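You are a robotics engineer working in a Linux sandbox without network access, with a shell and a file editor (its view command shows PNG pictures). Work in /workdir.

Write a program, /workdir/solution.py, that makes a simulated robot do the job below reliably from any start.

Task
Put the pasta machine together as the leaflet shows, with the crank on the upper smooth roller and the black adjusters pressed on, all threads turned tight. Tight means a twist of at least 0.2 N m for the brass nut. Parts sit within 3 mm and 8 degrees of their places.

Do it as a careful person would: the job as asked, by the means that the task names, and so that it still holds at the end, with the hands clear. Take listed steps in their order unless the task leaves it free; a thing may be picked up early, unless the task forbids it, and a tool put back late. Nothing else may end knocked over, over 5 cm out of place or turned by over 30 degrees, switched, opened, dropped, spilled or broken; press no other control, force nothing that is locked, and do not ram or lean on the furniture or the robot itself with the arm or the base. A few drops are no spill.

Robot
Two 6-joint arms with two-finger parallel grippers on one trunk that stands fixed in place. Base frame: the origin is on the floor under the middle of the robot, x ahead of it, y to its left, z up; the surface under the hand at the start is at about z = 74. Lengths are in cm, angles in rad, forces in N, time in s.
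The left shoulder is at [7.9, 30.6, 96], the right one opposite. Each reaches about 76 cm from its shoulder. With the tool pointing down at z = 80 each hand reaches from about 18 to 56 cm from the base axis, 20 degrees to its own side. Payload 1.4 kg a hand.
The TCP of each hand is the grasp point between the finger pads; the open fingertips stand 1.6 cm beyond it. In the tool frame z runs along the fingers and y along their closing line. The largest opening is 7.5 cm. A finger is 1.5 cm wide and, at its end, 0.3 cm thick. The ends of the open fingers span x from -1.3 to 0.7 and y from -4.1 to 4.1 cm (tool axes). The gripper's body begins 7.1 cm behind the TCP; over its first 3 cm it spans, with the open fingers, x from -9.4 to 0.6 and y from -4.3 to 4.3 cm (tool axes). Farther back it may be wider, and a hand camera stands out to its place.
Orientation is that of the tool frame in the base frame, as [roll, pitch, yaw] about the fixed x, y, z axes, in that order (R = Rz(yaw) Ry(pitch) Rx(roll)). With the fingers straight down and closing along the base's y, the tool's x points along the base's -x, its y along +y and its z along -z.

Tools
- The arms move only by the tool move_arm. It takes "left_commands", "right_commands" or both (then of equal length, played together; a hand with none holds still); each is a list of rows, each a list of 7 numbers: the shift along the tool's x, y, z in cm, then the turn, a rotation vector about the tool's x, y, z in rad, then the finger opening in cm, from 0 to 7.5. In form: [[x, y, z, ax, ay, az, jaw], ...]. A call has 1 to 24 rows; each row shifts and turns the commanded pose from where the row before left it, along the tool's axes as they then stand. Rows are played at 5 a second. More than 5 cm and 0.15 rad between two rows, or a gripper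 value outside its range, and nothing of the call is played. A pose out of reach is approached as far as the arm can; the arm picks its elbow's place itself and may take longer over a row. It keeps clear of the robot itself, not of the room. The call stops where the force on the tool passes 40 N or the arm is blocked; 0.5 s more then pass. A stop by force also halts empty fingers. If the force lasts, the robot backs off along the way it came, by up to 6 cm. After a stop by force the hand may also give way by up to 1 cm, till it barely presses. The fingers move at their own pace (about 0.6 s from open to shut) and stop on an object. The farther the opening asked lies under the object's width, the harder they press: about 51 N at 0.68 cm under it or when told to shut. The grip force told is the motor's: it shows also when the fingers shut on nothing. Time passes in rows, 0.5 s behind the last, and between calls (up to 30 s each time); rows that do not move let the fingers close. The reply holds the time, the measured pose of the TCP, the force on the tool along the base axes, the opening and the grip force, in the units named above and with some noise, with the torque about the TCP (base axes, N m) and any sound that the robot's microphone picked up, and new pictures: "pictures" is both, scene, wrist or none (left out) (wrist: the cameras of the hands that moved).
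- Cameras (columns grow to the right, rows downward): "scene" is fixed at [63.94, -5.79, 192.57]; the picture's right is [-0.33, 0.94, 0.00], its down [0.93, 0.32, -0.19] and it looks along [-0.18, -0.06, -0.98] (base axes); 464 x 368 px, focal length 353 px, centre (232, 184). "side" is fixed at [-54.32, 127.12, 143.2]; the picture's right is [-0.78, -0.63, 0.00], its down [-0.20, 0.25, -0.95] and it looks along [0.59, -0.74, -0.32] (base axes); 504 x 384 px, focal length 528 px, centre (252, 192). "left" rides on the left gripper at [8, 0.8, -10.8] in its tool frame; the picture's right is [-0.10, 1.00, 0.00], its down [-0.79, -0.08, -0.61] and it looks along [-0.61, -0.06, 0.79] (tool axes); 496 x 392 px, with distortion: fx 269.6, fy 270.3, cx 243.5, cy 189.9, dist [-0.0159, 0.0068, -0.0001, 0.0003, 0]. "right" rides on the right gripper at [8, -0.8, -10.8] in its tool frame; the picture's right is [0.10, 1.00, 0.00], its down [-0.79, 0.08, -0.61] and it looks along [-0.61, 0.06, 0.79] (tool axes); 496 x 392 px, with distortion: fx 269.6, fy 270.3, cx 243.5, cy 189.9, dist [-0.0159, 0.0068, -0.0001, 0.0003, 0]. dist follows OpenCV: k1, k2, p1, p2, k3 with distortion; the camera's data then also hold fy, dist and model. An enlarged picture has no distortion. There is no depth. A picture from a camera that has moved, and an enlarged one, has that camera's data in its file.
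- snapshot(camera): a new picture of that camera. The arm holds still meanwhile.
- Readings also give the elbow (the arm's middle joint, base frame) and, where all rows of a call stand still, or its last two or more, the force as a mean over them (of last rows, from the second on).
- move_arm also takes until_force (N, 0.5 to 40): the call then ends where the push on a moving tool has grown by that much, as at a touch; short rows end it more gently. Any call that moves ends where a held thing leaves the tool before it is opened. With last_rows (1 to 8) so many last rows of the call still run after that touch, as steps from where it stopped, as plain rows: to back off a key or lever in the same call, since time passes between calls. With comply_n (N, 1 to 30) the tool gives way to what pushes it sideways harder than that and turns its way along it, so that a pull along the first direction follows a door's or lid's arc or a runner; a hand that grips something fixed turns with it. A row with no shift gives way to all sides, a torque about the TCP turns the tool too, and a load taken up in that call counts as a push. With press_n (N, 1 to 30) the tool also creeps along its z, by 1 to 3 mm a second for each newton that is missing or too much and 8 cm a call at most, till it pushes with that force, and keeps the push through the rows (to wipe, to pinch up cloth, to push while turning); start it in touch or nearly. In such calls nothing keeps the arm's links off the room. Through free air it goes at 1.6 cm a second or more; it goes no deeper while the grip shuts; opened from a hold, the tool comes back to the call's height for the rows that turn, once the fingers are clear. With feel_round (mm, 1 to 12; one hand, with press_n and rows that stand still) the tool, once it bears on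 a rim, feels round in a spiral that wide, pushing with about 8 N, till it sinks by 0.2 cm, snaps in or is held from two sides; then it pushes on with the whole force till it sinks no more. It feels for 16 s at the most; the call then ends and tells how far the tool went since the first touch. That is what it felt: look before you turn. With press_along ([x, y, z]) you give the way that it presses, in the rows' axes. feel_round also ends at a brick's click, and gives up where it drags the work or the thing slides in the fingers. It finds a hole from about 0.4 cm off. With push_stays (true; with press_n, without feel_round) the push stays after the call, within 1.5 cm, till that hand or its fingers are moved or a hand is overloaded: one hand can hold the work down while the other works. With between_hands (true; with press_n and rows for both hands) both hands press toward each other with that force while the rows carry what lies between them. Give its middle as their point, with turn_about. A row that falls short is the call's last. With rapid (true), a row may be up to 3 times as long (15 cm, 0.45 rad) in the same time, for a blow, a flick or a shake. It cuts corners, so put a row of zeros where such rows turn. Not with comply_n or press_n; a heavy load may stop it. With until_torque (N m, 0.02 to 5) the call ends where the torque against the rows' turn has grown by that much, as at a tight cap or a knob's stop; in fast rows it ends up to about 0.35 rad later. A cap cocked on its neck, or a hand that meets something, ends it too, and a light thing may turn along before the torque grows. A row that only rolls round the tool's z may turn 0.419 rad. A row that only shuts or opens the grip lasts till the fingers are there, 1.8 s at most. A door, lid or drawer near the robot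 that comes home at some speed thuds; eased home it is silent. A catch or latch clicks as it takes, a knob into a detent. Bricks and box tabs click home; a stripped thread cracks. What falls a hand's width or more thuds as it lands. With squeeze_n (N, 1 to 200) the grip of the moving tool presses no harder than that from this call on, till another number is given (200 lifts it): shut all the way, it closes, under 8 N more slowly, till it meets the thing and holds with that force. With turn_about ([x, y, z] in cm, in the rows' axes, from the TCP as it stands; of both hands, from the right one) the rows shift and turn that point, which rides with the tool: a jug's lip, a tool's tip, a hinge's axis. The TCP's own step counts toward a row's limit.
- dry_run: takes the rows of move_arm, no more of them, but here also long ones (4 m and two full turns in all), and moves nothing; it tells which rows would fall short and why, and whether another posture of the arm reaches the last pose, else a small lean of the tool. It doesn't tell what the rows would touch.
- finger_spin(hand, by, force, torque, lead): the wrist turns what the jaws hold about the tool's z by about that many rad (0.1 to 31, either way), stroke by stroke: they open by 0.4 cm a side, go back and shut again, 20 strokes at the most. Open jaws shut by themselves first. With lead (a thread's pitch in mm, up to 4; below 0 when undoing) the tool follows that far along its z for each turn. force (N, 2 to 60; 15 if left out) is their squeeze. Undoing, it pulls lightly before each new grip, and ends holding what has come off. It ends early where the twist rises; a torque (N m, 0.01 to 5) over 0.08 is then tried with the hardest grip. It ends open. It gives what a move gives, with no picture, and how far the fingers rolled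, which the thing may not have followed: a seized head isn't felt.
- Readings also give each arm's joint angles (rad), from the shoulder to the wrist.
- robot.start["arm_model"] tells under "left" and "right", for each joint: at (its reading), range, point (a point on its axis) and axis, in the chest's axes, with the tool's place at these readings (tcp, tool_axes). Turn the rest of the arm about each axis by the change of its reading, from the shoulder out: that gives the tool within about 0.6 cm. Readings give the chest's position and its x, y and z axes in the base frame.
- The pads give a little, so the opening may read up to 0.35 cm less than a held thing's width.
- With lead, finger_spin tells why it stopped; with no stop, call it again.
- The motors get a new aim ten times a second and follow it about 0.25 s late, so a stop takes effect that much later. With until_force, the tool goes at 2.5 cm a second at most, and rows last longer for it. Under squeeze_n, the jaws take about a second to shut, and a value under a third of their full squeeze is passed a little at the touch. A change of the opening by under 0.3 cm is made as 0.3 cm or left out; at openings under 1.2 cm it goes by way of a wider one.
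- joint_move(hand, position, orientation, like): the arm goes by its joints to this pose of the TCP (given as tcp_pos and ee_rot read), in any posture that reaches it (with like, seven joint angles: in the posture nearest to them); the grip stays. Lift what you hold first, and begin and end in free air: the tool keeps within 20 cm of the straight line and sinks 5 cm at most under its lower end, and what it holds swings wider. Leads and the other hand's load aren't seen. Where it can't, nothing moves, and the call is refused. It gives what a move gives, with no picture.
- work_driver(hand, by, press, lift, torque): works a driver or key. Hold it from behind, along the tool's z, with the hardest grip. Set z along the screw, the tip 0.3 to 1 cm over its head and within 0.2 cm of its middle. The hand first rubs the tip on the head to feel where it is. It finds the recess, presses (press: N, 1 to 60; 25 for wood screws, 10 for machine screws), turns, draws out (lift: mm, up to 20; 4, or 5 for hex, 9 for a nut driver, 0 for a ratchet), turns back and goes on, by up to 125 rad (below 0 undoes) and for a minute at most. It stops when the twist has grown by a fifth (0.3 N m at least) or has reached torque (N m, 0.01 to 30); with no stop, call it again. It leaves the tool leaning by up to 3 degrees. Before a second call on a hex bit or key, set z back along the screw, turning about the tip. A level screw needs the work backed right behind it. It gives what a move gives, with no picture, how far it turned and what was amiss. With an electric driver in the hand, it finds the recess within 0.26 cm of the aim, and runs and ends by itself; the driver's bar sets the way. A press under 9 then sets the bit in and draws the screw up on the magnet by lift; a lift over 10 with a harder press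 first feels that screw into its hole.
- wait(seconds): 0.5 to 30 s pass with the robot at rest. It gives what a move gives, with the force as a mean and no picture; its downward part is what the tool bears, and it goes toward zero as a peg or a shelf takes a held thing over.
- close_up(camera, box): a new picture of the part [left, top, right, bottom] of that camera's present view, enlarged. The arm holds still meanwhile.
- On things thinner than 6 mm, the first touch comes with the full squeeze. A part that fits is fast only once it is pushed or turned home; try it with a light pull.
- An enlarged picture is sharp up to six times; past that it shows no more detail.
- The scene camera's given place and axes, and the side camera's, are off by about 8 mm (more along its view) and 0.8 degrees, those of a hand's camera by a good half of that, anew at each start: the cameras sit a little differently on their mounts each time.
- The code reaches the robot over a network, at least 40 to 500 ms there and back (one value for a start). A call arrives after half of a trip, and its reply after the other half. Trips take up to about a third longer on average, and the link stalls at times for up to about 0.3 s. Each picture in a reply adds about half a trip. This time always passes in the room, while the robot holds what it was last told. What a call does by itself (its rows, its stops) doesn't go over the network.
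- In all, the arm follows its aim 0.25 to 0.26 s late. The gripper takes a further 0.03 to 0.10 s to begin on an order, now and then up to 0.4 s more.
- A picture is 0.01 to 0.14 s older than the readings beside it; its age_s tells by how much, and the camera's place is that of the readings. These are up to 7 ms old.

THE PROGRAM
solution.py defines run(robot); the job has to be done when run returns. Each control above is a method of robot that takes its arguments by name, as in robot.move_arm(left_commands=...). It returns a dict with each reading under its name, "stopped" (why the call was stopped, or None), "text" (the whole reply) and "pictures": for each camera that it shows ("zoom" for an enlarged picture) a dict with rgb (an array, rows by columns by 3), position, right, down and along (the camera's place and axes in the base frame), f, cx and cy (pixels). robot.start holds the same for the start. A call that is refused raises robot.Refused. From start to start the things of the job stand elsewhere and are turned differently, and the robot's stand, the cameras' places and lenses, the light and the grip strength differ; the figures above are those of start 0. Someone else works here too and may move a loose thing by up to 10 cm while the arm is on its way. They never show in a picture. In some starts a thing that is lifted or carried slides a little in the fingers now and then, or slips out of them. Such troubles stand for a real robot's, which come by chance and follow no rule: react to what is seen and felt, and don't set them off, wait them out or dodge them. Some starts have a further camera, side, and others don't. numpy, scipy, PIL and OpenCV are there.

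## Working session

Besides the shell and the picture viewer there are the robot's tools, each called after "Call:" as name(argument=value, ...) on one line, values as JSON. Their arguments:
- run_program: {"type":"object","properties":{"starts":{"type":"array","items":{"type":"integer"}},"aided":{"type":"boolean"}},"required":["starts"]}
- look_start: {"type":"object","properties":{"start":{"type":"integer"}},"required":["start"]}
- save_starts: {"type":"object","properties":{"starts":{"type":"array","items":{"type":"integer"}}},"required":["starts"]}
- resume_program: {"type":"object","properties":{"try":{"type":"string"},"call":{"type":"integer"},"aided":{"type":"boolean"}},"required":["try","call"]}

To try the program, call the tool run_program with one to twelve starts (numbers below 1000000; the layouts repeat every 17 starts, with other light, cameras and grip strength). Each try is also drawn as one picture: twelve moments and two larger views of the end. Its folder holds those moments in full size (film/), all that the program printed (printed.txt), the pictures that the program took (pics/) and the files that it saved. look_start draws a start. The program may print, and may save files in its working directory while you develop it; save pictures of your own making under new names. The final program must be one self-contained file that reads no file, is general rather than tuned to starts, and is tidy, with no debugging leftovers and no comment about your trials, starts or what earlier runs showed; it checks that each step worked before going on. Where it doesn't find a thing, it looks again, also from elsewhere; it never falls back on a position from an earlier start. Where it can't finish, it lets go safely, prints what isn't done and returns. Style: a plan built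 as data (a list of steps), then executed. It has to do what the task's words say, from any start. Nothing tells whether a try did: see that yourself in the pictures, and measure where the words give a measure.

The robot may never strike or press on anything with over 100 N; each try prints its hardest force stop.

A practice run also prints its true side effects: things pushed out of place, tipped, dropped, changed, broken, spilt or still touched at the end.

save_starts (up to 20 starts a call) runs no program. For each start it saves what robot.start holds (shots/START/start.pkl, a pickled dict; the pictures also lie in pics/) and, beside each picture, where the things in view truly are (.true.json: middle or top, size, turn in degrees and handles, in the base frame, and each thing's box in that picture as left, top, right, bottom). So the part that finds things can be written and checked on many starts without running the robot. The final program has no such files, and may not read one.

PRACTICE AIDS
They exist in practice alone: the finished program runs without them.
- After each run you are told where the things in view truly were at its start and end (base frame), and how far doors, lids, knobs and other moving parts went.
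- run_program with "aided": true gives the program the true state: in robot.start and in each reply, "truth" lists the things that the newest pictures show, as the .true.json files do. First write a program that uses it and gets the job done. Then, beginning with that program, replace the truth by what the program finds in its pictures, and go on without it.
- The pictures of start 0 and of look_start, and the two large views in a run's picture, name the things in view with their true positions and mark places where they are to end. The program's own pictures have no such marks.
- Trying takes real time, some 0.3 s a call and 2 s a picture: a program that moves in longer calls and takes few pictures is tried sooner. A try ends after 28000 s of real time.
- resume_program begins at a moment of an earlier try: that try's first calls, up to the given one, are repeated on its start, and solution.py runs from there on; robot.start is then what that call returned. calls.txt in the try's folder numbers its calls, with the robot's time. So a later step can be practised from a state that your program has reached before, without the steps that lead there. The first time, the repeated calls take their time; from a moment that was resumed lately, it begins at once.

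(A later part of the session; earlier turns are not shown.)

```bash
cd /workdir; cat src/m_handle.py src/m_seat.py
```

```text
# ---------------------------------------------------------------- picking up and putting down

def look_at_held(world, arm, grasps=None, freedom=1.0, view=None):
    """Finds how the held thing sits in the fingers, searching more widely if it has slid."""
    view = view or world.close_up(arm, apply(arm.tool @ arm.grasp, arm.held.shape.corners), 1.5)
    poses, fits = [arm.tool @ grasp for grasp in grasps or [arm.grasp]], []
    for scale in (freedom, 3.0):
        cov = spread(scale * np.array([0.25, 0.1, 0.25]), scale * np.array([2.0, 4.0, 2.0]), arm.tool)
        fits.append(world.sight_held(arm, view, poses, cov, arm.tool[:3, 3]))
        if fits[0].support > 0.62:
            break
    best = fits[-1] if fits[-1].support > fits[0].support + 0.06 else fits[0]
    if best.support > 0.35:
        arm.hold = inv(view.T) @ best.T
    return best.support


def close_fingers(arm, width):
    jaws = [width + 0.25, width - 0.2, 0.0, 0.0] if width > 1.2 else [0.0, 0.0]
    arm.jaw = 0.0
    arm.play([[0, 0, 0, 0, 0, 0, min(jaw, WIDEST)] for jaw in jaws])


def pick(world, arm, thing, T, grip):
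    """Takes a loose thing; gives False, with the hand still empty, if it lies so differently that another grip is due."""
    kind, planned = thing.kind, T @ grip.T
    travel(world, arm, planned @ shift(z=-STAND_OFF), grip.width + grip.slack, rest=2)
    if not world.sight_thing(arm, thing):
        world.forget(thing)
        world.refuted.append((kind, thing.centre))
        raise Trouble(f"the {kind.name} is not where it was")
    T = kind.twin_nearest(thing.T, T)
    tool = T @ grip.T
    distance, angle = gap(tool, planned)
    room = clearance(world, arm, tool, grip.width + grip.slack, world.obstacles([thing]))[0]
    trace("pick", arm.hand, kind.name, "off %.2f %.1f room %.2f margin %.2f" % (distance, angle / DEG, room, arm.kin.margin(tool)[0]))
    if distance > 1.5 or angle > 12 * DEG or arm.kin.margin(tool)[0] < 0 or room < -0.1:
        return False
    arm.reach(tool @ shift(z=-2.2), 0.25)
    arm.reach(tool, 0.2, tries=2)
    slip = inv(arm.tool) @ tool
    slip = pose(slip[:3, 3] * (1, 0, 1), rot(rotvec(slip) * EY))
    close_fingers(arm, grip.width)
    if arm.width < max(0.25, 0.6 * grip.width - 0.2) or arm.width > grip.width + 1.0:
        let_go(world, arm, grip.width + grip.slack + 0.5)
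        raise Trouble(f"the fingers missed the {kind.name}")
    grasps = [slip @ inv(grip.settled), slip @ inv(grip.T)]
    arm.held, arm.hold, arm.load, arm.gripped = thing, inv(arm.mount) @ grasps[0], kind.weight, grip
    arm.glide(moved(arm.tool, (0, 0, 2.8)), 0.9, rest=2)
    check_hold(world, arm)
    if look_at_held(world, arm, grasps[:1 + grip.poor]) < 0.4:
        trace("POOR VIEW OF HELD")
    return True


class Slipped(Trouble):
    """A part has left the fingers."""


def check_hold(world, arm):
    if arm.held and arm.width < 0.25:
        thing, arm.held, arm.load = arm.held, None, 0.0
        world.forget(thing)
        raise Slipped(f"the {thing.kind.name} slipped out of the fingers")


def let_go(world, arm, opening):
    """Takes the strain off the arm, opens the fingers and draws them straight back."""
    arm.relax()
    arm.held, arm.load = None, 0.0
    arm.grip(opening)
    arm.glide(arm.tool @ shift(z=-STAND_OFF), 1.2, free=False)


def put_down(world, arm, T):
    """Stands the held thing on the table, at T or a twin of it."""
    thing = arm.held
    tools = T @ thing.kind.twins @ inv(arm.grasp)
    room = np.minimum(arm.kin.margin(tools), 0.3) - 0.1 * np.arccos(-tools[:, 2, 2].clip(-1, 1))
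    tool = thing.kind.twin_nearest(T, T) @ inv(arm.grasp) if arm.kin.margin(T @ inv(arm.grasp))[0] > 0.02 else tools[room.argmax()]
    travel(world, arm, moved(tool, (0, 0, 2.5)))
    check_hold(world, arm)
    look_at_held(world, arm, freedom=0.5)
    tool = thing.kind.twin_nearest(T, tool @ arm.grasp) @ inv(arm.grasp)
    arm.glide(moved(tool, (0, 0, 0.5)), 1.0)
    arm.load = 0.0
    arm.glide(moved(tool, (0, 0, -0.45)), 0.35, free=False, rest=2)
    landed = arm.tool @ arm.grasp
    trace("put", thing.kind.name, landed[:3, 3] - T[:3, 3])
    thing.T, thing.cov = moved(landed, (0, 0, world.level - apply(landed, thing.shape.corners)[:, 2].min())), spread((0.2, 0.2, 0.1), 2)
    let_go(world, arm, arm.width + 1.0)


def put_away(world, arm):
    """Stands the held thing on any free spot."""
    T = handiest(free_spots(world, arm.held, world.reserved(), holder=arm), world.obstacles())
    if T is None:
        raise Trouble(f"there is no place to put the {arm.held.kind.name}")
    put_down(world, use(world, arm), T)


def use(world, arm):
    """Gets the other arm out of the way."""
    park(world, world.other(arm))
    return arm


def set_aside(world, thing, spared=()):
    """Moves a loose part to a free spot within easy reach, after any that are in the way."""
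    for _ in range(6):
        chain = plan_move(world, thing, None, spared)
        if chain is None:
            make_room(world, [thing])
            continue
        start, column, spot = chain[0]
        arm, T, grip = start.choice(column)
        if pick(world, use(world, arm), thing, T, grip):
            return put_down(world, arm, spot.choice(column)[1])
    raise Trouble(f"no grip works for the {thing.kind.name}")


def make_room(world, things):
    """Takes away a part that keeps the hands from one of these."""
    for thing in things:
        blocker = blocker_of(world, thing)
        if blocker:
            return set_aside(world, blocker, [thing.centre + [(x, y, 0) for x in (-16, 8) for y in (-12, 12)]])
    raise Trouble(f"no hand can get at the {things[0].kind.name}")
# ---------------------------------------------------------------- seating a part in the machine

class Seat:
    """Where a part belongs in the machine's frame, and the straight way in.

    gates are the heights over the seat at which the part can catch, rest is the height to which it sinks by itself,
    shy is an offset that keeps it off its neighbours till the last gate, push lists the forces that send it home,
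    and rolls are the turns about the way in with which it is put on."""

    def __init__(self, name, kind, T, gates, out=EZ, rest=0.0, shy=(0, 0, 0), most_lean=math.pi, push=(), rolls=(0.0,)):
        self.name, self.kind, self.T, self.gates, self.out = name, kind, T, gates, out
        self.rest, self.shy, self.most_lean, self.push = rest, np.array(shy, float), most_lean, push
        self.entries = [T @ turn(out, roll) for roll in rolls]

    def stations(self, world, thing, holder=None):
        way = world.machine[:3, :3] @ self.out * (self.gates[0] + HOVER)
        most_lean = self.most_lean + 8 * DEG * bool(holder)
        return [Station(world, thing, world.machine @ T, way, True, most_lean, holder) for T in self.entries]


HOVER = 1.2
PROBES = [math.sqrt(max(0, k - 2)) * np.array([math.cos(2.4 * k), math.sin(2.4 * k)]) for k in range(32)]


def fetch(world, seat):
    """Gets a part for this seat into a hand that can seat it, regripping on the table if need be."""
    for arm in world.arms.values():
        if arm.held:
            look_at_held(world, arm)
            T = handiest(seat.stations(world, arm.held, arm), world.obstacles()) if arm.held.kind is seat.kind else None
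            if T is not None:
                return use(world, arm), T
            put_away(world, arm)
    for _ in range(10):
        things, options = sorted(world.loose(seat.kind), key=lambda t: t.score < 0.6), []
        if not things:
            raise Trouble(f"no {seat.kind.name} is in sight")
        for thing in things:
            chain = plan_move(world, thing, seat.stations(world, thing))
            if chain:
                options.append((len(chain), len(options), thing, chain))
                if len(chain) == 1:
                    break
        if not options:
            make_room(world, things)
            continue
        _, _, thing, chain = min(options)
        start, column, station = chain[0]
        arm, T, grip = start.choice(column)
        if pick(world, use(world, arm), thing, T, grip):
            if station.final:
                return arm, station.choice(column)[1]
            put_down(world, arm, station.choice(column)[1])
    raise Trouble(f"no grip works for the {seat.kind.name}")


class Seating:
    """A held part on its way into a seat."""

    def __init__(self, world, arm, seat, T):
        self.world, self.arm, self.seat, self.thing = world, arm, seat, arm.held
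        wanted = inv(world.machine) @ T
        self.T = min((seat.kind.twin_nearest(entry, wanted) for entry in seat.entries), key=lambda entry: gap(entry, wanted)[1])
        self.hold, self.width = arm.hold, arm.width
        self.across = np.array([axis for axis in np.eye(3) if not axis @ seat.out])
        self.target, self.bias = np.zeros(3), np.zeros(3)

    def tool(self, height, aside=(0, 0, 0), twist=0.0):
        """The tool's pose with the part at this height over its seat."""
        T = nudge(self.T, np.concatenate([height * self.seat.out + aside, twist * self.seat.out]))
        return self.world.machine @ T @ inv(self.arm.grasp)

    @property
    def place(self):
        """The offset of the part's tip from its seat, in the machine's axes."""
        return (inv(self.world.machine) @ self.arm.tool @ self.arm.grasp)[:3, 3] - self.T[:3, 3]

    @property
    def height(self):
        return self.place @ self.seat.out

    @property
    def aside(self):
        return self.place - self.height * self.seat.out

    @property
    def tilt(self):
        return rotvec(inv(self.world.machine) @ self.arm.tool @ self.arm.grasp @ inv(self.T))

    def picture(self):
        """A picture of the part and its seat, already used to place the machine."""
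        world, arm = self.world, self.arm
        around = apply(world.machine, self.T[:3, 3] + np.array([(x, y, z) for x in (-4, 4) for y in (-6, 6) for z in (-3, 2)]))
        view = world.close_up(arm, np.vstack([apply(arm.tool @ arm.grasp, arm.held.shape.corners), around]), 1.0)
        if not world.place_machine(arm, view):
            confirm_machine(world, arm)
            view.T = arm.camera
        return view

    def fit_part(self, view, offset, along, sideways):
        """Fits the part near this offset from its seat, with given doubts along its way in and across it."""
        world, arm = self.world, self.arm
        T = arm.tool @ arm.grasp
        T = pose(apply(world.machine, self.T[:3, 3] + offset), T[:3, :3])
        cov = spread(np.where(self.seat.out, along, sideways), 1.5, world.machine)
        return world.sight_held(arm, view, [T], cov, T[:3, 3])

    def look_in_touch(self, gate):
        """A part that rests on a gate is at a known height, which leaves no doubt about its distance from the camera."""
        view = self.picture()
        ray = unit(self.place + self.T[:3, 3] - apply(inv(self.world.machine), view.T[:3, 3]))
        slope = ray @ self.seat.out
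        offset = self.place + ray * (gate - self.height) * slope / (slope ** 2 + 0.03)
        body = self.fit_part(view, offset, 0.05 + 0.01 * self.seat.kind.shape.radius, 0.2)
        if body.support > 0.45:
            self.arm.hold = inv(view.T) @ body.T
        trace("  in touch", self.place, self.tilt / DEG)

    def move(self, heights, aside, twist=0.0, step=0.6, **options):
        path, start = [], self.arm.tool
        for height in np.atleast_1d(heights):
            path += self.arm.line(self.tool(height, aside, twist), step, start)
            start = self.tool(height, aside, twist)
        done = self.arm.follow(path, **{"free": False, **options})
        check_hold(self.world, self.arm)
        trace("  move", np.array(heights), aside, "%.1f" % (twist / DEG), "->", self.place, self.tilt / DEG, self.arm.reply[self.arm.hand + "_wrist_force"])
        return done

    def approach(self):
        travel(self.world, self.arm, self.tool(self.seat.gates[0] + HOVER, self.seat.shy), rest=2)
        check_hold(self.world, self.arm)
        look_at_held(self.world, self.arm, freedom=0.5, view=self.picture())
        tools = np.array([self.tool(self.seat.rest), self.tool(self.seat.gates[0])])
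        room = clearance(self.world, self.arm, tools, self.arm.width, self.world.obstacles())
        trace("approach room", room, self.arm.kin.margin(tools), self.place, self.tilt / DEG)
        if room.min() < -0.25 or self.arm.kin.margin(tools).min() < -0.01:
            raise Trouble(f"{self.seat.name} has shifted too far in the fingers")
        if np.linalg.norm(self.aside - self.seat.shy) > 0.6 or np.linalg.norm(self.tilt) > 5 * DEG:
            self.move(self.seat.gates[0] + HOVER, self.seat.shy, free=True, rest=2)
            look_at_held(self.world, self.arm, freedom=0.5, view=self.picture())
        self.hold, self.arm.heard = self.arm.hold, ""

    def is_past(self, gate):
        floor = max(g for g in (*self.seat.gates, self.seat.rest) if g < gate)
        return self.height < gate - min(0.55 * (gate - floor), 0.7)

    def probe(self, count):
        """A place on a spiral round the believed one, drawn out along the camera's line of sight."""
        sight = self.across @ unit(self.T[:3, 3] + self.place - apply(inv(self.world.machine), self.arm.camera[:3, 3]))
        spot = PROBES[count] * (0.075 if self.seat.kind.shape.radius > 3 else 0.06)
        return (spot + 0.6 * sight * (spot @ sight)) @ self.across

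    def tap(self, gate, count):
        """Sets the part down lightly on a gate, each time at another place round the believed one."""
        first = gate == self.seat.gates[0]
        on_rod = not first and self.seat.kind in (FRAME, BAR)
        aside, twist = (np.zeros(3), PROBES[count][0] / 90) if on_rod else (self.probe(count), 0.0)
        if count and first:
            self.bias = np.clip(self.bias + 0.65 * (self.aside - self.target), -1.0, 1.0)
        self.target, aside = aside, aside - self.bias * first
        if count:
            self.move(gate + (1.0 if first else 0.75), aside, twist, free=first)
        self.sink_to(gate + 0.7, self.seat.shy)
        self.move([gate + 0.3, gate - 1.4][int(self.height < gate + 0.3):], aside, twist, 0.45)

    def sink_to(self, height, aside):
        while self.height > height + 0.6:
            before = self.height
            self.move(max(height, before - 3.5), aside, step=0.9)
            if self.height > before - 0.2:
                self.move(before - 2.5, self.aside / 2, step=0.5)
                if self.height > before - 0.3:
                    raise Trouble(f"{self.seat.name} jams")

    def insert(self):
        """Takes the part home, or else back out."""
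        try:
            self.feed()
        except Trouble:
            if self.arm.held:
                self.withdraw()
            raise

    def feed(self):
        taps = dict.fromkeys(self.seat.gates, 0)
        while not self.is_past(self.seat.gates[-1]):
            gate = next(gate for gate in taps if not self.is_past(gate))
            if taps[gate] == len(PROBES):
                raise Trouble(f"{self.seat.name} does not go in")
            self.tap(gate, taps[gate])
            if not self.is_past(gate) and (taps[gate] < 3 or taps[gate] % 3 == 0):
                self.look_in_touch(gate if abs(self.height - gate) < 0.45 else self.height)
            taps[gate] += 1
        self.sink_to(self.seat.rest + 0.3, self.aside / 2)
        self.arm.load = 0.0
        self.move(self.seat.rest - 1.2, self.aside / 2, step=0.45)
        point, way = self.arm.grasp[:3, 3], -self.world.machine[:3, :3] @ self.seat.out
        self.thing.snapped = press(self.arm, self.tool(self.height - 0.2, self.aside / 2), way, point, self.seat.push)

    def withdraw(self):
        self.arm.relax()
        self.arm.load = self.seat.kind.weight
        self.move(max(self.height, self.seat.gates[0] + 2 * HOVER), self.aside, step=0.9)

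    def release(self):
        self.thing.seat = self.seat.kind.twin_nearest(self.seat.T, self.T)
        self.world.filled[self.seat] = self.thing
        if self.thing not in self.world.things:
            self.world.things.append(self.thing)
        let_go(self.world, self.arm, self.width + RELEASE + 0.1)

    def take_again(self, height):
        """Grips the part anew where it has caught on its way in."""
        world, arm, thing = self.world, self.arm, self.thing
        arm.hold, thing.seat = self.hold, moved(thing.seat, height * self.seat.out)
        travel(world, arm, self.tool(height) @ shift(z=-STAND_OFF), self.width + RELEASE + 0.1, rest=2)
        confirm_machine(world, arm)
        arm.reach(self.tool(height), 0.2, tries=2)
        close_fingers(arm, self.width)
        arm.held, thing.seat = world.filled.pop(self.seat), None
        check_hold(world, arm)
        look_at_held(world, arm, freedom=0.5, view=self.picture())


def measure(world, arm, thing, out=EZ, heights=(0.0,)):
    """How far a hand's camera shows a part out of its seat, and how well the picture bears that out."""
    poses = [world.machine @ moved(thing.seat, height * out) for height in heights]
    view = world.close_up(arm, apply(poses[0], thing.shape.corners), 4.0)
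    rows = world.calibration.hand_rows(arm.hand, arm.kin, arm.q, arm.torque, view.T)
    camera = Unknown(view.T, world.calibration.expect(rows) + spread(0.1, 0.2))
    others = [Body(shape, P) for shape, P in world.built([thing])] + world.riders(arm, camera)
    fit([(view, camera)], others + [Body(thing.shape, poses[0], matched=False)], (16, 12, 8, 5, 3, 2))
    cov = spread(np.where(out, 0.3, 0.04), np.where(out * (thing.kind is CRANK), 5.0, 1.0), world.machine)
    body = None
    for T in poses:
        if body is None or body.support < 0.7:
            other = locate(view, thing.shape, T, cov, T[:3, 3], [(b.shape, b.T) for b in others])
            body = other if body is None or other.support > body.support + 0.05 else body
    offset = (inv(world.machine) @ body.T - thing.seat)[:3, 3]
    trace("measure", thing.kind.name, "support %.2f seen %d" % (body.support, body.seen), offset, world.machine[:3, :3].T @ body.where.offset[3:] / DEG)
    snap("measure", view, others + [body])
    return offset @ out, body.support


def height_in(world, arm, seat, heights, first_look=0):
    """How far the part stands out of its seat, seen from here or else from other sides."""
    thing = world.filled[seat]
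    for looks in range(first_look, first_look + 3):
        if looks:
            look_from_elsewhere(world, arm, apply(world.machine @ thing.seat, thing.shape.centre))
            confirm_machine(world, arm)
        height, support = measure(world, arm, thing, seat.out, heights)
        if support > 0.5:
            return height
    world.forget(thing)
    raise Trouble(f"{seat.name} is not in its place")


def install(world, seat):
    """Fetches a part, puts it into its seat and looks whether it is home."""
    heights = (seat.rest, *seat.gates[-2:])
    is_home = lambda height: height < seat.rest + 0.25 or seat.kind in (NUT, ADJUSTER, CRANK)
    if seat in world.filled:
        if not is_home(height_in(world, use(world, nearest_arm(world, seat)), seat, heights, first_look=1)):
            raise Trouble(f"{seat.name} is stuck on its way in")
        return
    arm, T = fetch(world, seat)
    seating = Seating(world, arm, seat, T)
    for attempt in range(3):
        try:
            if not attempt:
                seating.approach()
            seating.insert()
        except Slipped:
            print(f"{seat.name} has left the fingers")
            if np.linalg.norm(seating.aside) > 3:
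                raise
        seating.release()
        height = height_in(world, arm, seat, heights)
        if is_home(height):
            return
        seating.take_again(height)
    seating.withdraw()
    raise Trouble(f"{seat.name} does not go home")


def nearest_arm(world, seat):
    return min(world.arms.values(), key=lambda arm: np.linalg.norm(arm.tool[:3, 3] - apply(world.machine, seat.T[:3, 3])))


ENDS = (("guard", -ROD), ("crank", ROD))
SEATS = ([Seat(f"the side frame at the {end} end", FRAME, shift(x, 0, 1.2), (12.0, 0.62)) for end, x in ENDS]
         + [Seat(f"the {tier} {kind.name}", kind, shift(0, y, z), (11.8 - z,))
            for tier, z in (("lower", 5.5), ("upper", 8.1)) for kind, y in ((SMOOTH, 3.5), (RIBBED, -3.5))]
         + [Seat(f"the {side} slide block at the {end} end", BLOCK, shift(x, y, 8.7), (2.1, 1.1))
            for side, y in (("rear", 3.5), ("front", -3.5)) for end, x in ENDS]
         + [Seat(f"the top bar at the {end} end", BAR, shift(x, 0, 10.8), (2.4, 0.6)) for end, x in ENDS]
         + [Seat(f"the brass nut at the {end} end", NUT, shift(x, 0, 11.95), (1.25,), rest=0.67, most_lean=2 * DEG) for end, x in ENDS]
         + [Seat("the gear guard", GUARD, shift(-11.3, 0, 1.2), (10.8, 0.62), shy=(-0.3, 0, 0))]
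         + [Seat(f"the adjuster at the {end} end", ADJUSTER, shift(x, 3.5, 12.0), (1.0,), most_lean=2 * DEG, push=(5, 10, 15, 20, 24))
            for end, x in ENDS]
         + [Seat("the crank", CRANK, shift(9.1, 3.5, 8.1), (2.1,), out=EX, push=(4,), rolls=(QUARTER, -QUARTER))])
```

```bash
cd /workdir; cat src/d_parts.py src/g_kinds.py src/m_thread.py src/m_tpress.py
```

```text
# ---------------------------------------------------------------- the parts of the kit

def base_shape(plate=1.2, ease=0.08, rod=8.3, rod_r=0.39, rod_top=13.2, gauge=1.03, ridge=1.82, half=0.24, length=6.0,
               outer=-13.2, end_y=6.16, end_a=-13.46, end_b=-9.76, label_x=4.5, label_a=-7.14, label_b=-5.34):
    """Origin on the table midway between the rods; x toward the crank, y toward the smooth rollers."""
    s = Shape(0.3).box((-14 + ease, 10.4 - ease), (-7.5 + ease, 7.5 - ease), (ease, plate - ease), sides=False, soft=True)
    s.prism(2, [(-label_x, label_a), (label_x, label_a), (label_x, label_b), (-label_x, label_b)], plate, plate, (False, True), False)
    rails = [((outer - half, outer + half), (-length, length))]
    for side in (-1, 1):
        s.rod(2, (side * rod, 0), plate, rod_top, rod_r, (False, False)).hole(2, (side * rod, 0), rod_top, rod_r - 0.08)
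        rails.append(((end_a, end_b), (side * end_y - half, side * end_y + half)))
        rails += [((side * rod + off - half, side * rod + off + half), (-length, length)) for off in (-gauge, gauge)]
    for x, y in rails:
        s.box(x, y, (plate, ridge), caps=(False, True), sides=False)
    return s.tint(STEEL, (-11.5, -6, -2, 2, 6), (-4, 0, 6.5), plate).finish()


def frame_shape(thick=0.7, wide=6.6, tall=9.6, slot=3.5, gapw=0.65, floor=3.7, pin=5.7, pin_r=0.3, pin_top=10.2, bore=0.44):
    """Origin at the middle of the lower edge; x across the plate."""
    outline = [(-wide, 0), (wide, 0), (wide, tall)]
    for y in (slot, -slot):
        outline += [(y + gapw, tall), (y + gapw, floor), (y - gapw, floor), (y - gapw, tall)]
    s = Shape(0.2).prism(0, outline + [(-wide, tall)], -thick, thick).hole(2, (0, 0), tall, bore)
    s.block((-thick, thick), (-wide, wide), (0, floor)).block((-thick, thick), (gapw - slot, slot - gapw), (0, tall))
    for side in (-1, 1):
        s.block((-thick, thick), (side * (slot + gapw), side * wide), (0, tall))
        s.rod(2, (0, side * pin), tall, pin_top, pin_r, (False, True))
    return s.tint(RED, 0, (-5, -1.8, 1.8, 5), (3, 6, 9)).finish()


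def roller_shape(ribbed, body=7.5, radius=1.25, bevel=0.2, axle=0.58, tip=11.2, gear_a=-10.08, gear_b=-9.25, gear_r=1.3):
    """Origin at the middle of the drum; x toward the plain end."""
    s = Shape(0.2).rod(0, (0, 0), -body, body, radius, bevel=bevel)
    s.rod(0, (0, 0), body, tip, axle, (False, True)).rod(0, (0, 0), gear_b, -body, axle, (False, False))
    s.rod(0, (0, 0), gear_a, gear_b, gear_r, (False, False), False).hole(0, (0, 0), gear_a, axle - 0.04, -1)
    for level, sign in ((gear_a + 0.08, -1), (gear_b, 1)):
        s.circle(0, (0, 0), level, gear_r - 0.1, (0, sign), (1, 0.5 * sign), soft=True)
    s.tint(BRASS if ribbed else STEEL, (-6, -3.6, -1.2, 1.2, 3.6, 6), (-0.4, 0.4)).tint(STEEL, (-8.3, 8.5, 10))
    return s.tint(BLACK, -9.7, (-0.7, 0, 0.7), (-0.5, 0.5)).finish()


def block_shape(long=1.2, inner=0.73, waist=0.6, wide=0.94, tall=1.91, under=1.0, foot=0.71):
    """Origin under the middle; x across the frame that it straddles."""
    half = [(long, -wide), (long, wide), (inner, wide), (inner, waist)]
    half += [(-x, y) for x, y in half[:1:-1]]
    outline = half + [(-x, -y) for x, y in half]
    s = Shape(0.08).prism(2, outline, under, tall, (False, True), False)
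    s.box((-foot, foot), (-waist, waist), (0, under), caps=(True, False)).block((-long, long), (-waist, waist), (under, tall))
    for side in (-1, 1):
        x = sorted((side * inner, side * long))
        s.box(x, (-wide, wide), (under, tall), caps=(False, False))
        s.line((side * long, -wide, under), (side * long, wide, under), side * EX, -EZ)
    return s.tint(WHITE, (-0.8, 0, 0.8), (-0.3, 0.3), tall).finish()


def bar_shape(wide=0.785, long=6.58, low=0.02, thick=1.18, pin=3.5, pin_r=0.33, pin_top=2.17, bore=0.43, eye=5.7, eye_r=0.35):
    """Origin under the middle hole; the adjuster's pin stands toward +y."""
    s = Shape(0.12).box((-wide, wide), (-long, long), (low, thick)).rod(2, (0, pin), thick, pin_top, pin_r, (False, True))
    for y, radius in ((-eye, eye_r), (0, bore), (eye, eye_r)):
        s.hole(2, (0, y), thick, radius).hole(2, (0, y), 0, radius, -1)
    return s.tint(STEEL, (-0.3, 0.3), (-4.6, -3, -1.3, 1.3, 2.5, 4.6), 0.9).finish()


def nut_shape(neck=0.8, neck_r=0.8, radius=1.22, tall=1.9, bore=0.42):
    s = Shape(0.08).rod(2, (0, 0), 0, neck, neck_r, (True, False)).rod(2, (0, 0), neck, tall, radius)
    return s.hole(2, (0, 0), tall, bore).hole(2, (0, 0), 0, bore, -1).tint(BRASS, (-0.6, 0.6), (-0.6, 0.6), 1.5).finish()


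def guard_shape(deep=1.6, wide=5.8, tall=9.0, wall=0.3, grip_a=-1.32, grip_b=-0.38, grip_y=2.5, top=10.8):
    """Origin under the middle; open toward +x."""
    s = Shape(0.2).prism(2, [(-deep, -wide), (deep, -wide), (deep, wide), (-deep, wide)], 0, tall, (False, True))
    s.line((-deep, -wide, 0), (-deep, wide, 0), -EX, -EX)
    s.block((-deep, wall - deep), (-wide, wide), (0, tall)).block((-deep, deep), (-wide, wide), (tall - wall, tall))
    for side in (-1, 1):
        s.block((-deep, deep), (side * (wide - wall), side * wide), (0, tall))
        s.line((-deep, side * wide, 0), (deep, side * wide, 0), side * EY, side * EY)
    return s.box((grip_a, grip_b), (-grip_y, grip_y), (tall, top)).tint(RED, -1.4, (-5, 0, 5), (2, 5)).tint(RED, (-1, 1), (-5, 0, 5), 8.8).finish()


def adjuster_shape(stem=2.0, stem_r=0.75, radius=1.15, tall=3.4):
    """Origin at the mouth of the socket; z toward the knob."""
    s = Shape(0.08).rod(2, (0, 0), 0, stem, stem_r, (True, False)).rod(2, (0, 0), stem, tall, radius)
    return s.tint(BLACK, 0, 0, (0.4, 1.2)).tint(BLACK, (-0.5, 0.5), (-0.5, 0.5), 2.8).finish()


def crank_shape(hub=3.2, hub_r=0.95, bore=0.65, seam=2.1, arm=2.7, arm_w=0.6, throw=5.5, over=6.25, grip_r=1.0, end=8.0):
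    """Origin at the mouth of the socket; x along the axle, the arm toward -z."""
    s = Shape(0.12).rod(0, (0, 0), 0, hub, hub_r).hole(0, (0, 0), 0, bore, -1).circle(0, (0, 0), seam, hub_r, (1, 0))
    s.box((arm, hub), (-arm_w, arm_w), (-over, -0.8))
    s.tint(STEEL, (0.6, 1.6, 2.6)).tint(STEEL, 2.95, 0, (-2, -4)).tint(WOOD, (4, 5.5, 7), 0, -throw)
    return s.rod(0, (0, -throw), hub, end, grip_r, bevel=0.2).finish()


def roller_rack_shape(inner=7.7, outer=9.05, long=11.25, floor=0.6, wall=2.0, lug=3.0):
    s = Shape(0.3).block((-inner, inner), (-long, long), (0, floor))
    for side in (-1, 1):
        x = sorted((side * inner, side * outer))
        s.box(x, (-long, long), (0, wall), sides=False, soft=True).line((-inner, side * long, floor), (inner, side * long, floor), EZ, side * EY)
        for y in (-9.75, -3.25, 3.25, 9.75):
            s.block(x, (y - 1.4, y - 0.65), (wall, lug)).block(x, (y + 0.65, y + 1.4), (wall, lug))
    return s.tint(WOOD, (-8.4, -4, 4, 8.4), (-6.5, 0, 6.5), 1).finish()


def frame_rack_shape(wide=6.5, long=6.25, floor=0.8, rib=1.6):
    s = Shape(0.3).box((-wide, wide), (-long, long), (0, floor), sides=False, soft=True)
    for x in (-4.55, -2.45, 2.45, 4.55):
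        s.block((x - 0.25, x + 0.25), (-long, long), (floor, rib))
    return s.tint(WOOD, (-5.7, -1, 1, 5.7), (-5, 0, 5), floor).finish()


def bar_rack_shape(wide=5.0, inner=3.6, outer=4.8, tall=1.2, web=0.8, web_top=0.6):
    s = Shape(0.2).box((-web, web), (-inner, inner), (0, web_top), caps=(False, True), sides=False)
    s.box((-wide, wide), (-outer, -inner), (0, tall)).box((-wide, wide), (inner, outer), (0, tall))
    return s.tint(WOOD, (-4, -2, 0, 2, 4), (-4.2, 4.2), 1).tint(WOOD, 0, (-2, 0, 2), 0.5).finish()
# ---------------------------------------------------------------- kinds of things: how they rest and how they are gripped

class Rest:
    """One way of lying on the table, and how far a thing may depart from it when it lies on a rack."""

    def __init__(self, shape, R=np.eye(4), turns=2 * math.pi, lift=0.0, slack=0.08, tilt=(0.4, 0.4), fee=0.0):
        self.down = shift(z=-apply(R, shape.corners)[:, 2].min()) @ R
        self.T, self.turns, self.slack, self.tilt, self.fee = moved(self.down, (0, 0, lift)), turns, slack, tilt, fee

    def spread(self, T, sideways, yaw=10.0):
        return spread((sideways, sideways, self.slack), (*self.tilt, yaw), T @ inv(self.T))


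class Grip:
    """A tool pose in a part's frame. A poor grip serves only to bring the part to a handier place."""

    def __init__(self, T, width, cost, poor, settled):
        self.T, self.width, self.cost, self.poor, self.settled = T, width, cost, poor, settled
        self.slack = 0.8 if poor else 1.3


def grips(point, closing, width, pitches, backs, approach=-EZ, cost=0.0, poor=False, skews=(0,)):
    """Grips that close on a point: tipped about the closing line, held back along the fingers, skewed about the approach."""
    found = []
    for across, pitch, back, askew in itertools.product((closing, -closing), pitches, backs, skews):
        square = pose(point, np.array([np.cross(across, approach), across, approach]).T)
        reach = turn(EY, -pitch * DEG) @ shift(z=-back)
        price = cost + 3 * poor + 2 * (back - backs[0]) + abs(askew) / 10
        found.append(Grip(square @ turn(EZ, askew * DEG) @ reach, width, price, poor, square @ reach))
    return found


class Kind:
    def __init__(self, name, shape, girth, rests, grips=(), axis=EZ, order=1, weight=0.2, sure=0.65):
        self.name, self.shape, self.girth, self.grips, self.weight, self.sure = name, shape, girth, grips, weight, sure
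        self.rests = [Rest(shape, **rest) for rest in rests]
        self.twins = np.array([turn(axis, k * 2 * math.pi / order) for k in range(order)])

    def rest_of(self, T):
        return max(self.rests, key=lambda rest: (rest.T @ self.twins)[:, 2, :3].dot(T[2, :3]).max())

    def twin_nearest(self, T, reference):
        """Of the poses in which the thing looks the same, the one most like the reference."""
        poses = T @ self.twins
        return poses[np.einsum("nij,ij->n", poses[:, :3, :3], reference[:3, :3]).argmax()]


HALF, QUARTER, ROUND = math.pi, math.pi / 2, 72
SKEWS = (-32, -22, -11, 0, 11, 22, 32)
TIPS = (-56, -50, -42, -33, -22, -11, 0, 11, 22, 33, 42, 50, 56)

ROD = 8.3
BASE = Kind("base", base_shape(), 3.0, [{}], [g for x in (-ROD, ROD) for a in range(0, 180, 15)
                                             for g in grips((x, 0, 5.8), rot(EZ * a * DEG) @ EX, 2.0, (42, 50), (0.3,))])
FRAME = Kind("side frame", frame_shape(), 1.0,
             [dict(turns=HALF, lift=0.7, slack=0.3, tilt=(0.7, 1.5), fee=20.0)],
             grips((0, 0, 7.8), EX, 1.4, TIPS, (0.0, 0.8)), order=2, weight=3.9)
RIBBED, SMOOTH = (Kind(name + " roller", roller_shape(name == "ribbed"), 1.0, [dict(lift=0.8, slack=0.7, tilt=(0.1, 2))],
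                       grips((0, 0, 0), EY, 2.6, TIPS[2:-2], (0.4, 0.8))
                       + [g for x in (-6, -3, 0, 3, 6) for g in grips((x, 0, 0), EY, 2.6, (-42, -20, 0, 20, 42), (0.7, 1.3), cost=abs(x) / 2, poor=True)],
                       EX, ROUND, weight, sure=0.55) for name, weight in (("ribbed", 3.0), ("smooth", 4.2)))
BLOCK = Kind("slide block", block_shape(), 0.6, [dict(turns=HALF)],
             grips((0, 0, 1.6), EX, 2.4, TIPS, (0.8, 1.15))
             + [g for closing, width in ((EX, 2.4), (EY, 1.9))
                for g in grips((0, 0, 1.6), closing, width, (0, 22, 42, 50, 54, 57), (1.0, 1.3, 1.7), poor=True, skews=SKEWS)], order=2, weight=0.05)
BAR = Kind("top bar", bar_shape(), 0.6, [dict(lift=0.6, slack=0.7, tilt=(8, 3))],
           grips((0, 0, 0.7), EX, 1.6, TIPS, (0.9, 1.2)) + grips((0, -2, 0.7), EX, 1.6, TIPS, (0.9, 1.2), cost=1)
           + grips((0, 1.6, 0.7), EX, 1.6, TIPS, (0.9, 1.2), cost=1)
           + [g for a in range(-45, 46, 15) for g in grips((0, 3.5, 1.8), rot(EZ * a * DEG) @ EY, 0.6, TIPS, (1.2,), cost=abs(a) / 20, poor=True)],
           weight=1.0)
NUT = Kind("brass nut", nut_shape(), 0.7, [dict(turns=0)], grips((0, 0, 1.35), EX, 2.44, TIPS, (0.8, 1.15)), order=ROUND)
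GUARD = Kind("gear guard", guard_shape(), 1.2, [{}],
             grips((-0.85, 0, 10.0), EX, 0.94, TIPS, (0.9, 1.2)) + grips((-0.85, 0, 10.0), EY, 5.0, TIPS, (0.9, 1.2), cost=0.5), weight=1.0)
ADJUSTER = Kind("adjuster", adjuster_shape(), 0.6, [dict(R=turn(EY, QUARTER), tilt=(0.4, 6)), dict(turns=0)],
                grips((0, 0, 2.7), EX, 2.3, (0, *range(-135, -29, 15), *range(30, 136, 15)), (0.3, 0.8, 1.1)), order=ROUND, weight=0.1)
CRANK = Kind("crank", crank_shape(), 0.7, [dict(R=turn(EX, side * QUARTER)) for side in (1, -1)],
             [g for side in (1, -1) for g in grips((5.6, 0, -5.5), EZ, 2.0, TIPS[2:-2], (0.8, 1.0), approach=-side * EY)], weight=0.8, sure=0.6)
ROLLER_RACK = Kind("roller rack", roller_rack_shape(), 2.5, [dict(turns=HALF)])
FRAME_RACK = Kind("frame rack", frame_rack_shape(), 1.0, [dict(turns=HALF)])
BAR_RACK = Kind("bar rack", bar_rack_shape(), 0.5, [dict(turns=HALF)])
KIT = {GUARD: 1, FRAME: 2, RIBBED: 2, SMOOTH: 2, BAR: 2, CRANK: 1, BLOCK: 4, NUT: 2, ADJUSTER: 2, ROLLER_RACK: 1, FRAME_RACK: 1, BAR_RACK: 1}
# ---------------------------------------------------------------- turning the nuts

PITCH, STROKE = 0.125, 3.3
NUT_GRIP = next(g for g in NUT.grips if g.T[2, 2] < -0.999)


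class Screwing:
    """A hand over a nut that sits on its thread; angles count clockwise from above."""

    OPEN, LIGHT, TIGHT = 3.7, 2.1, 0.3

    def __init__(self, world, arm, nut, height):
        self.world, self.arm, self.nut, self.height, self.free = world, arm, nut, height, []
        angles, span = np.arange(0, 4 * math.pi, 0.05), round(STROKE / 0.05) + 1
        margins = arm.kin.margin(np.array([self.tool(angle) for angle in angles]))
        least = [margins[k:k + span].min() for k in range(len(angles) // 2)]
        self.first, self.margin = angles[np.argmax(least)], max(least)
        self.last = self.first + STROKE

    def tool(self, angle):
        return self.world.machine @ self.nut.seat @ shift(z=self.height) @ turn(EZ, -angle) @ NUT_GRIP.T

    @property
    def angle(self):
        middle = self.first + STROKE / 2
        return middle + wrap(-heading(inv(self.world.machine @ self.nut.seat) @ self.arm.tool @ inv(NUT_GRIP.T)) - middle)

    @property
    def twist(self):
        return self.arm.reply[self.arm.hand + "_moment"][2]

    def swing(self, start, end, **options):
        count = max(2, math.ceil(abs(end - start) / 0.144))
        tools = np.array([self.tool(angle) for angle in np.linspace(start, end, count + 1)[1:]])
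        if not self.arm.follow(list(self.arm.kin.solve(tools)[0]), **options):
            raise Trouble("the hand was stopped at a nut")

    def drive(self, start, end):
        self.height = max(0.0, self.height - PITCH * (end - start) / (2 * math.pi))
        self.swing(start, end, free=False, force=(0, 0, -1.5))
        trace("  drive %.2f h %.2f" % (end, self.height), self.twist, "%.3f" % (self.arm.aim - self.arm.read)[5], self.arm.reply[self.arm.hand + "_wrist_force"], self.arm.reply[self.arm.hand + "_finger_force"], self.arm.width,
              self.world.machine[:3, :3].T @ self.arm.miss(self.tool(end)))

    def regrip(self, angle, opening, look=True):
        """Opens the fingers, turns them back, measures the nut's height and closes them again."""
        arm = self.arm
        if arm.jaw != self.OPEN:
            arm.grip(self.OPEN)
            self.swing(self.angle, angle)
        if look:
            self.world.place_machine(arm, self.world.close_up(arm, apply(self.world.machine @ self.nut.seat, (0, 0, -2)), 8.0))
            height, support = measure(self.world, arm, self.nut, EZ, [self.height])
            self.height = max(0.0, height) if support > 0.45 else self.height
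        if np.linalg.norm(arm.miss(self.tool(angle))) > 0.15:
            arm.reach(self.tool(angle), 0.15, tries=2)
        arm.grip(opening)
        if not 1.6 < arm.width < 2.9:
            raise Trouble("the fingers do not find the nut")

    def run_down(self):
        """Turns the nut with a light grip till it meets the bar; gives the twist that the free nut takes."""
        for count in range(24):
            self.regrip(self.first, self.LIGHT, count % 3 == 0 or self.height < 0.25)
            angles = np.linspace(self.first, self.last, 2 if self.height > 0.17 else 8)
            for start, end in zip(angles, angles[1:]):
                self.drive(start, end)
                if self.height < 0.1 and self.twist > np.median(self.free or [0.05]) + 0.11:
                    return
                self.free.append(self.twist)
        raise Trouble("a nut does not run down its thread")

    def tighten(self):
        """Runs the nut down and turns it on with the hardest grip; gives the twist that it then takes beyond friction."""
        self.run_down()
        angle, free = self.first + 1.0, np.median(self.free or [0.05])
        self.arm.relax()
        self.regrip(angle, 0.0)
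        for _ in range(8):
            self.drive(angle, angle + 0.12)
            angle += 0.12
            if self.twist > free + self.TIGHT:
                break
        trace("tight", self.twist, free)
        return self.twist - free


def tighten(world, seat):
    """Screws a nut that sits on its rod down to the bar and tight."""
    nut = world.filled[seat]
    arms = sorted(world.arms.values(), key=lambda arm: np.linalg.norm(arm.tool[:3, 3] - apply(world.machine, seat.T[:3, 3])) > 10)
    options = [Screwing(world, arm, nut, seat.rest) for arm in arms]
    screwing = options[0] if options[0].margin > 0.1 else max(options, key=lambda option: option.margin)
    if screwing.margin < 0:
        raise Trouble(f"no hand can turn {seat.name}")
    arm = use(world, screwing.arm)
    travel(world, arm, screwing.tool(screwing.first) @ shift(z=-3.0), Screwing.OPEN, rest=2)
    confirm_machine(world, arm)
    screwing.height = max(0.0, height_in(world, arm, seat, (seat.rest, 0.0, *seat.gates)))
    if gap(arm.tool, screwing.tool(screwing.first))[0] > 5:
        travel(world, arm, screwing.tool(screwing.first) @ shift(z=-3.0), rest=2)
    arm.reach(screwing.tool(screwing.first), 0.15, tries=2)
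    twist = screwing.tighten()
    let_go(world, arm, Screwing.OPEN)
    world.calibration.loosen(0.3, 1.5)
    confirm_machine(world, arm)
    if height_in(world, arm, seat, (0.0, seat.rest)) > 0.25 or twist < 0.24:
        raise Trouble(f"{seat.name} is not tight")
# ---------------------------------------------------------------- pressing push fits home

TIP = np.array([0, 0, 1.6])


def press(arm, tool, way, point, forces):
    """Pushes harder step by step at a pose in touch, till something snaps home; tells whether it did."""
    for force in forces:
        if "snap" in arm.heard or not arm.glide(tool, free=False, force=force * way, point=point, rest=2):
            break
        trace("  press", force, arm.reply[arm.hand + "_wrist_force"], arm.miss(tool, point))
    return "snap" in arm.heard


def pushing_pose(world, arms, point, way):
    """The arm and the tool pose with which shut fingertips push on a point with least give in the joints."""
    square = Rotation.align_vectors([way], [EZ])[0].as_matrix()
    leans = [np.eye(3)] + [rot(rot(EZ * a * DEG) @ EX * lean * DEG) for lean in (14, 28, 42) for a in range(0, 360, 30)]
    tools = np.array([pose(point, square @ lean @ rot(EZ * a * DEG)) @ shift(*-TIP) for lean in leans for a in range(0, 360, 20)])
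    solids, options = world.obstacles(), []
    for arm in arms:
        q, margin, _ = arm.kin.solve(tools)
        margin = np.minimum(margin, arm.kin.margin(tools - pose(STAND_OFF * way) + np.eye(4)))
        chosen = np.flatnonzero(margin > 0.08)
        if len(chosen):
            room = np.minimum(*(clearance(world, arm, tools[chosen] - pose(back * way) + np.eye(4), 0.0, solids) for back in (1.2, STAND_OFF)))
            for k in chosen[room > 0.7]:
                give = arm.torque_for(q[k], 20 * way, TIP) / STIFFNESS
                pressed = q[k] + 1.5 * give
                free = min(margin[k], (pressed - arm.kin.limits[:, 0]).min(), (arm.kin.limits[:, 1] - pressed).min(), pressed[2] - 0.5)
                if free > 0.03:
                    options.append((30 * np.linalg.norm(give) + 0.35 / free + 3 * (1 - tools[k, :3, 2] @ way), k, arm.hand, give))
    if not options:
        raise Trouble("no hand can get behind the part to push it")
    _, k, hand, give = min(options)
    trace("push pose", hand, tools[k][:3, :3].round(2).tolist(), "give", give, "q", world.arms[hand].kin.solve(tools[k])[0][0])
    return world.arms[hand], tools[k]


def push_in(world, seat, depth, forces):
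    """Pushes a seated part along its way in with shut fingertips, this far out from its seat; gives the arm."""
    point, way = seat.T[:3, 3] + depth * seat.out, -seat.out
    arm, tool = pushing_pose(world, world.arms.values(), apply(world.machine, point), world.machine[:3, :3] @ way)
    own = inv(world.machine) @ tool
    travel(world, use(world, arm), world.machine @ moved(own, -STAND_OFF * way), 0.0, rest=2)
    confirm_machine(world, arm)
    arm.reach(world.machine @ moved(own, -0.8 * way), 0.15, TIP)
    tool, way, arm.heard = world.machine @ moved(own, 0.2 * way), world.machine[:3, :3] @ way, ""
    arm.glide(tool, 0.4, free=False)
    world.filled[seat].snapped = press(arm, tool, way, TIP, forces)
    arm.relax()
    arm.glide(moved(arm.tool, -STAND_OFF * way), 1.2, free=False)
    world.calibration.loosen(0.3, 1.0)
    return arm


def press_home(world, seat):
    """Presses an adjuster on till it snaps."""
    if not world.filled[seat].snapped:
        arm = push_in(world, seat, 3.4, (8, 16, 22, 26, 30, 34, 38))
        if height_in(world, arm, seat, (0.0, *seat.gates)) > 0.25 or not world.filled[seat].snapped:
            raise Trouble(f"{seat.name} does not snap home")


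def settle_crank(world, seat):
    """Looks whether the crank has stayed home while it swung down, and else pushes it on."""
    arm = nearest_arm(world, seat)
    for _ in range(3):
        height = height_in(world, arm, seat, (0.0, 0.6, 1.2))
        if height < 0.15:
            return
        arm = push_in(world, seat, 3.2 + max(0.0, height - 0.5), (4, 8))
    raise Trouble(f"{seat.name} does not stay on its axle")
```

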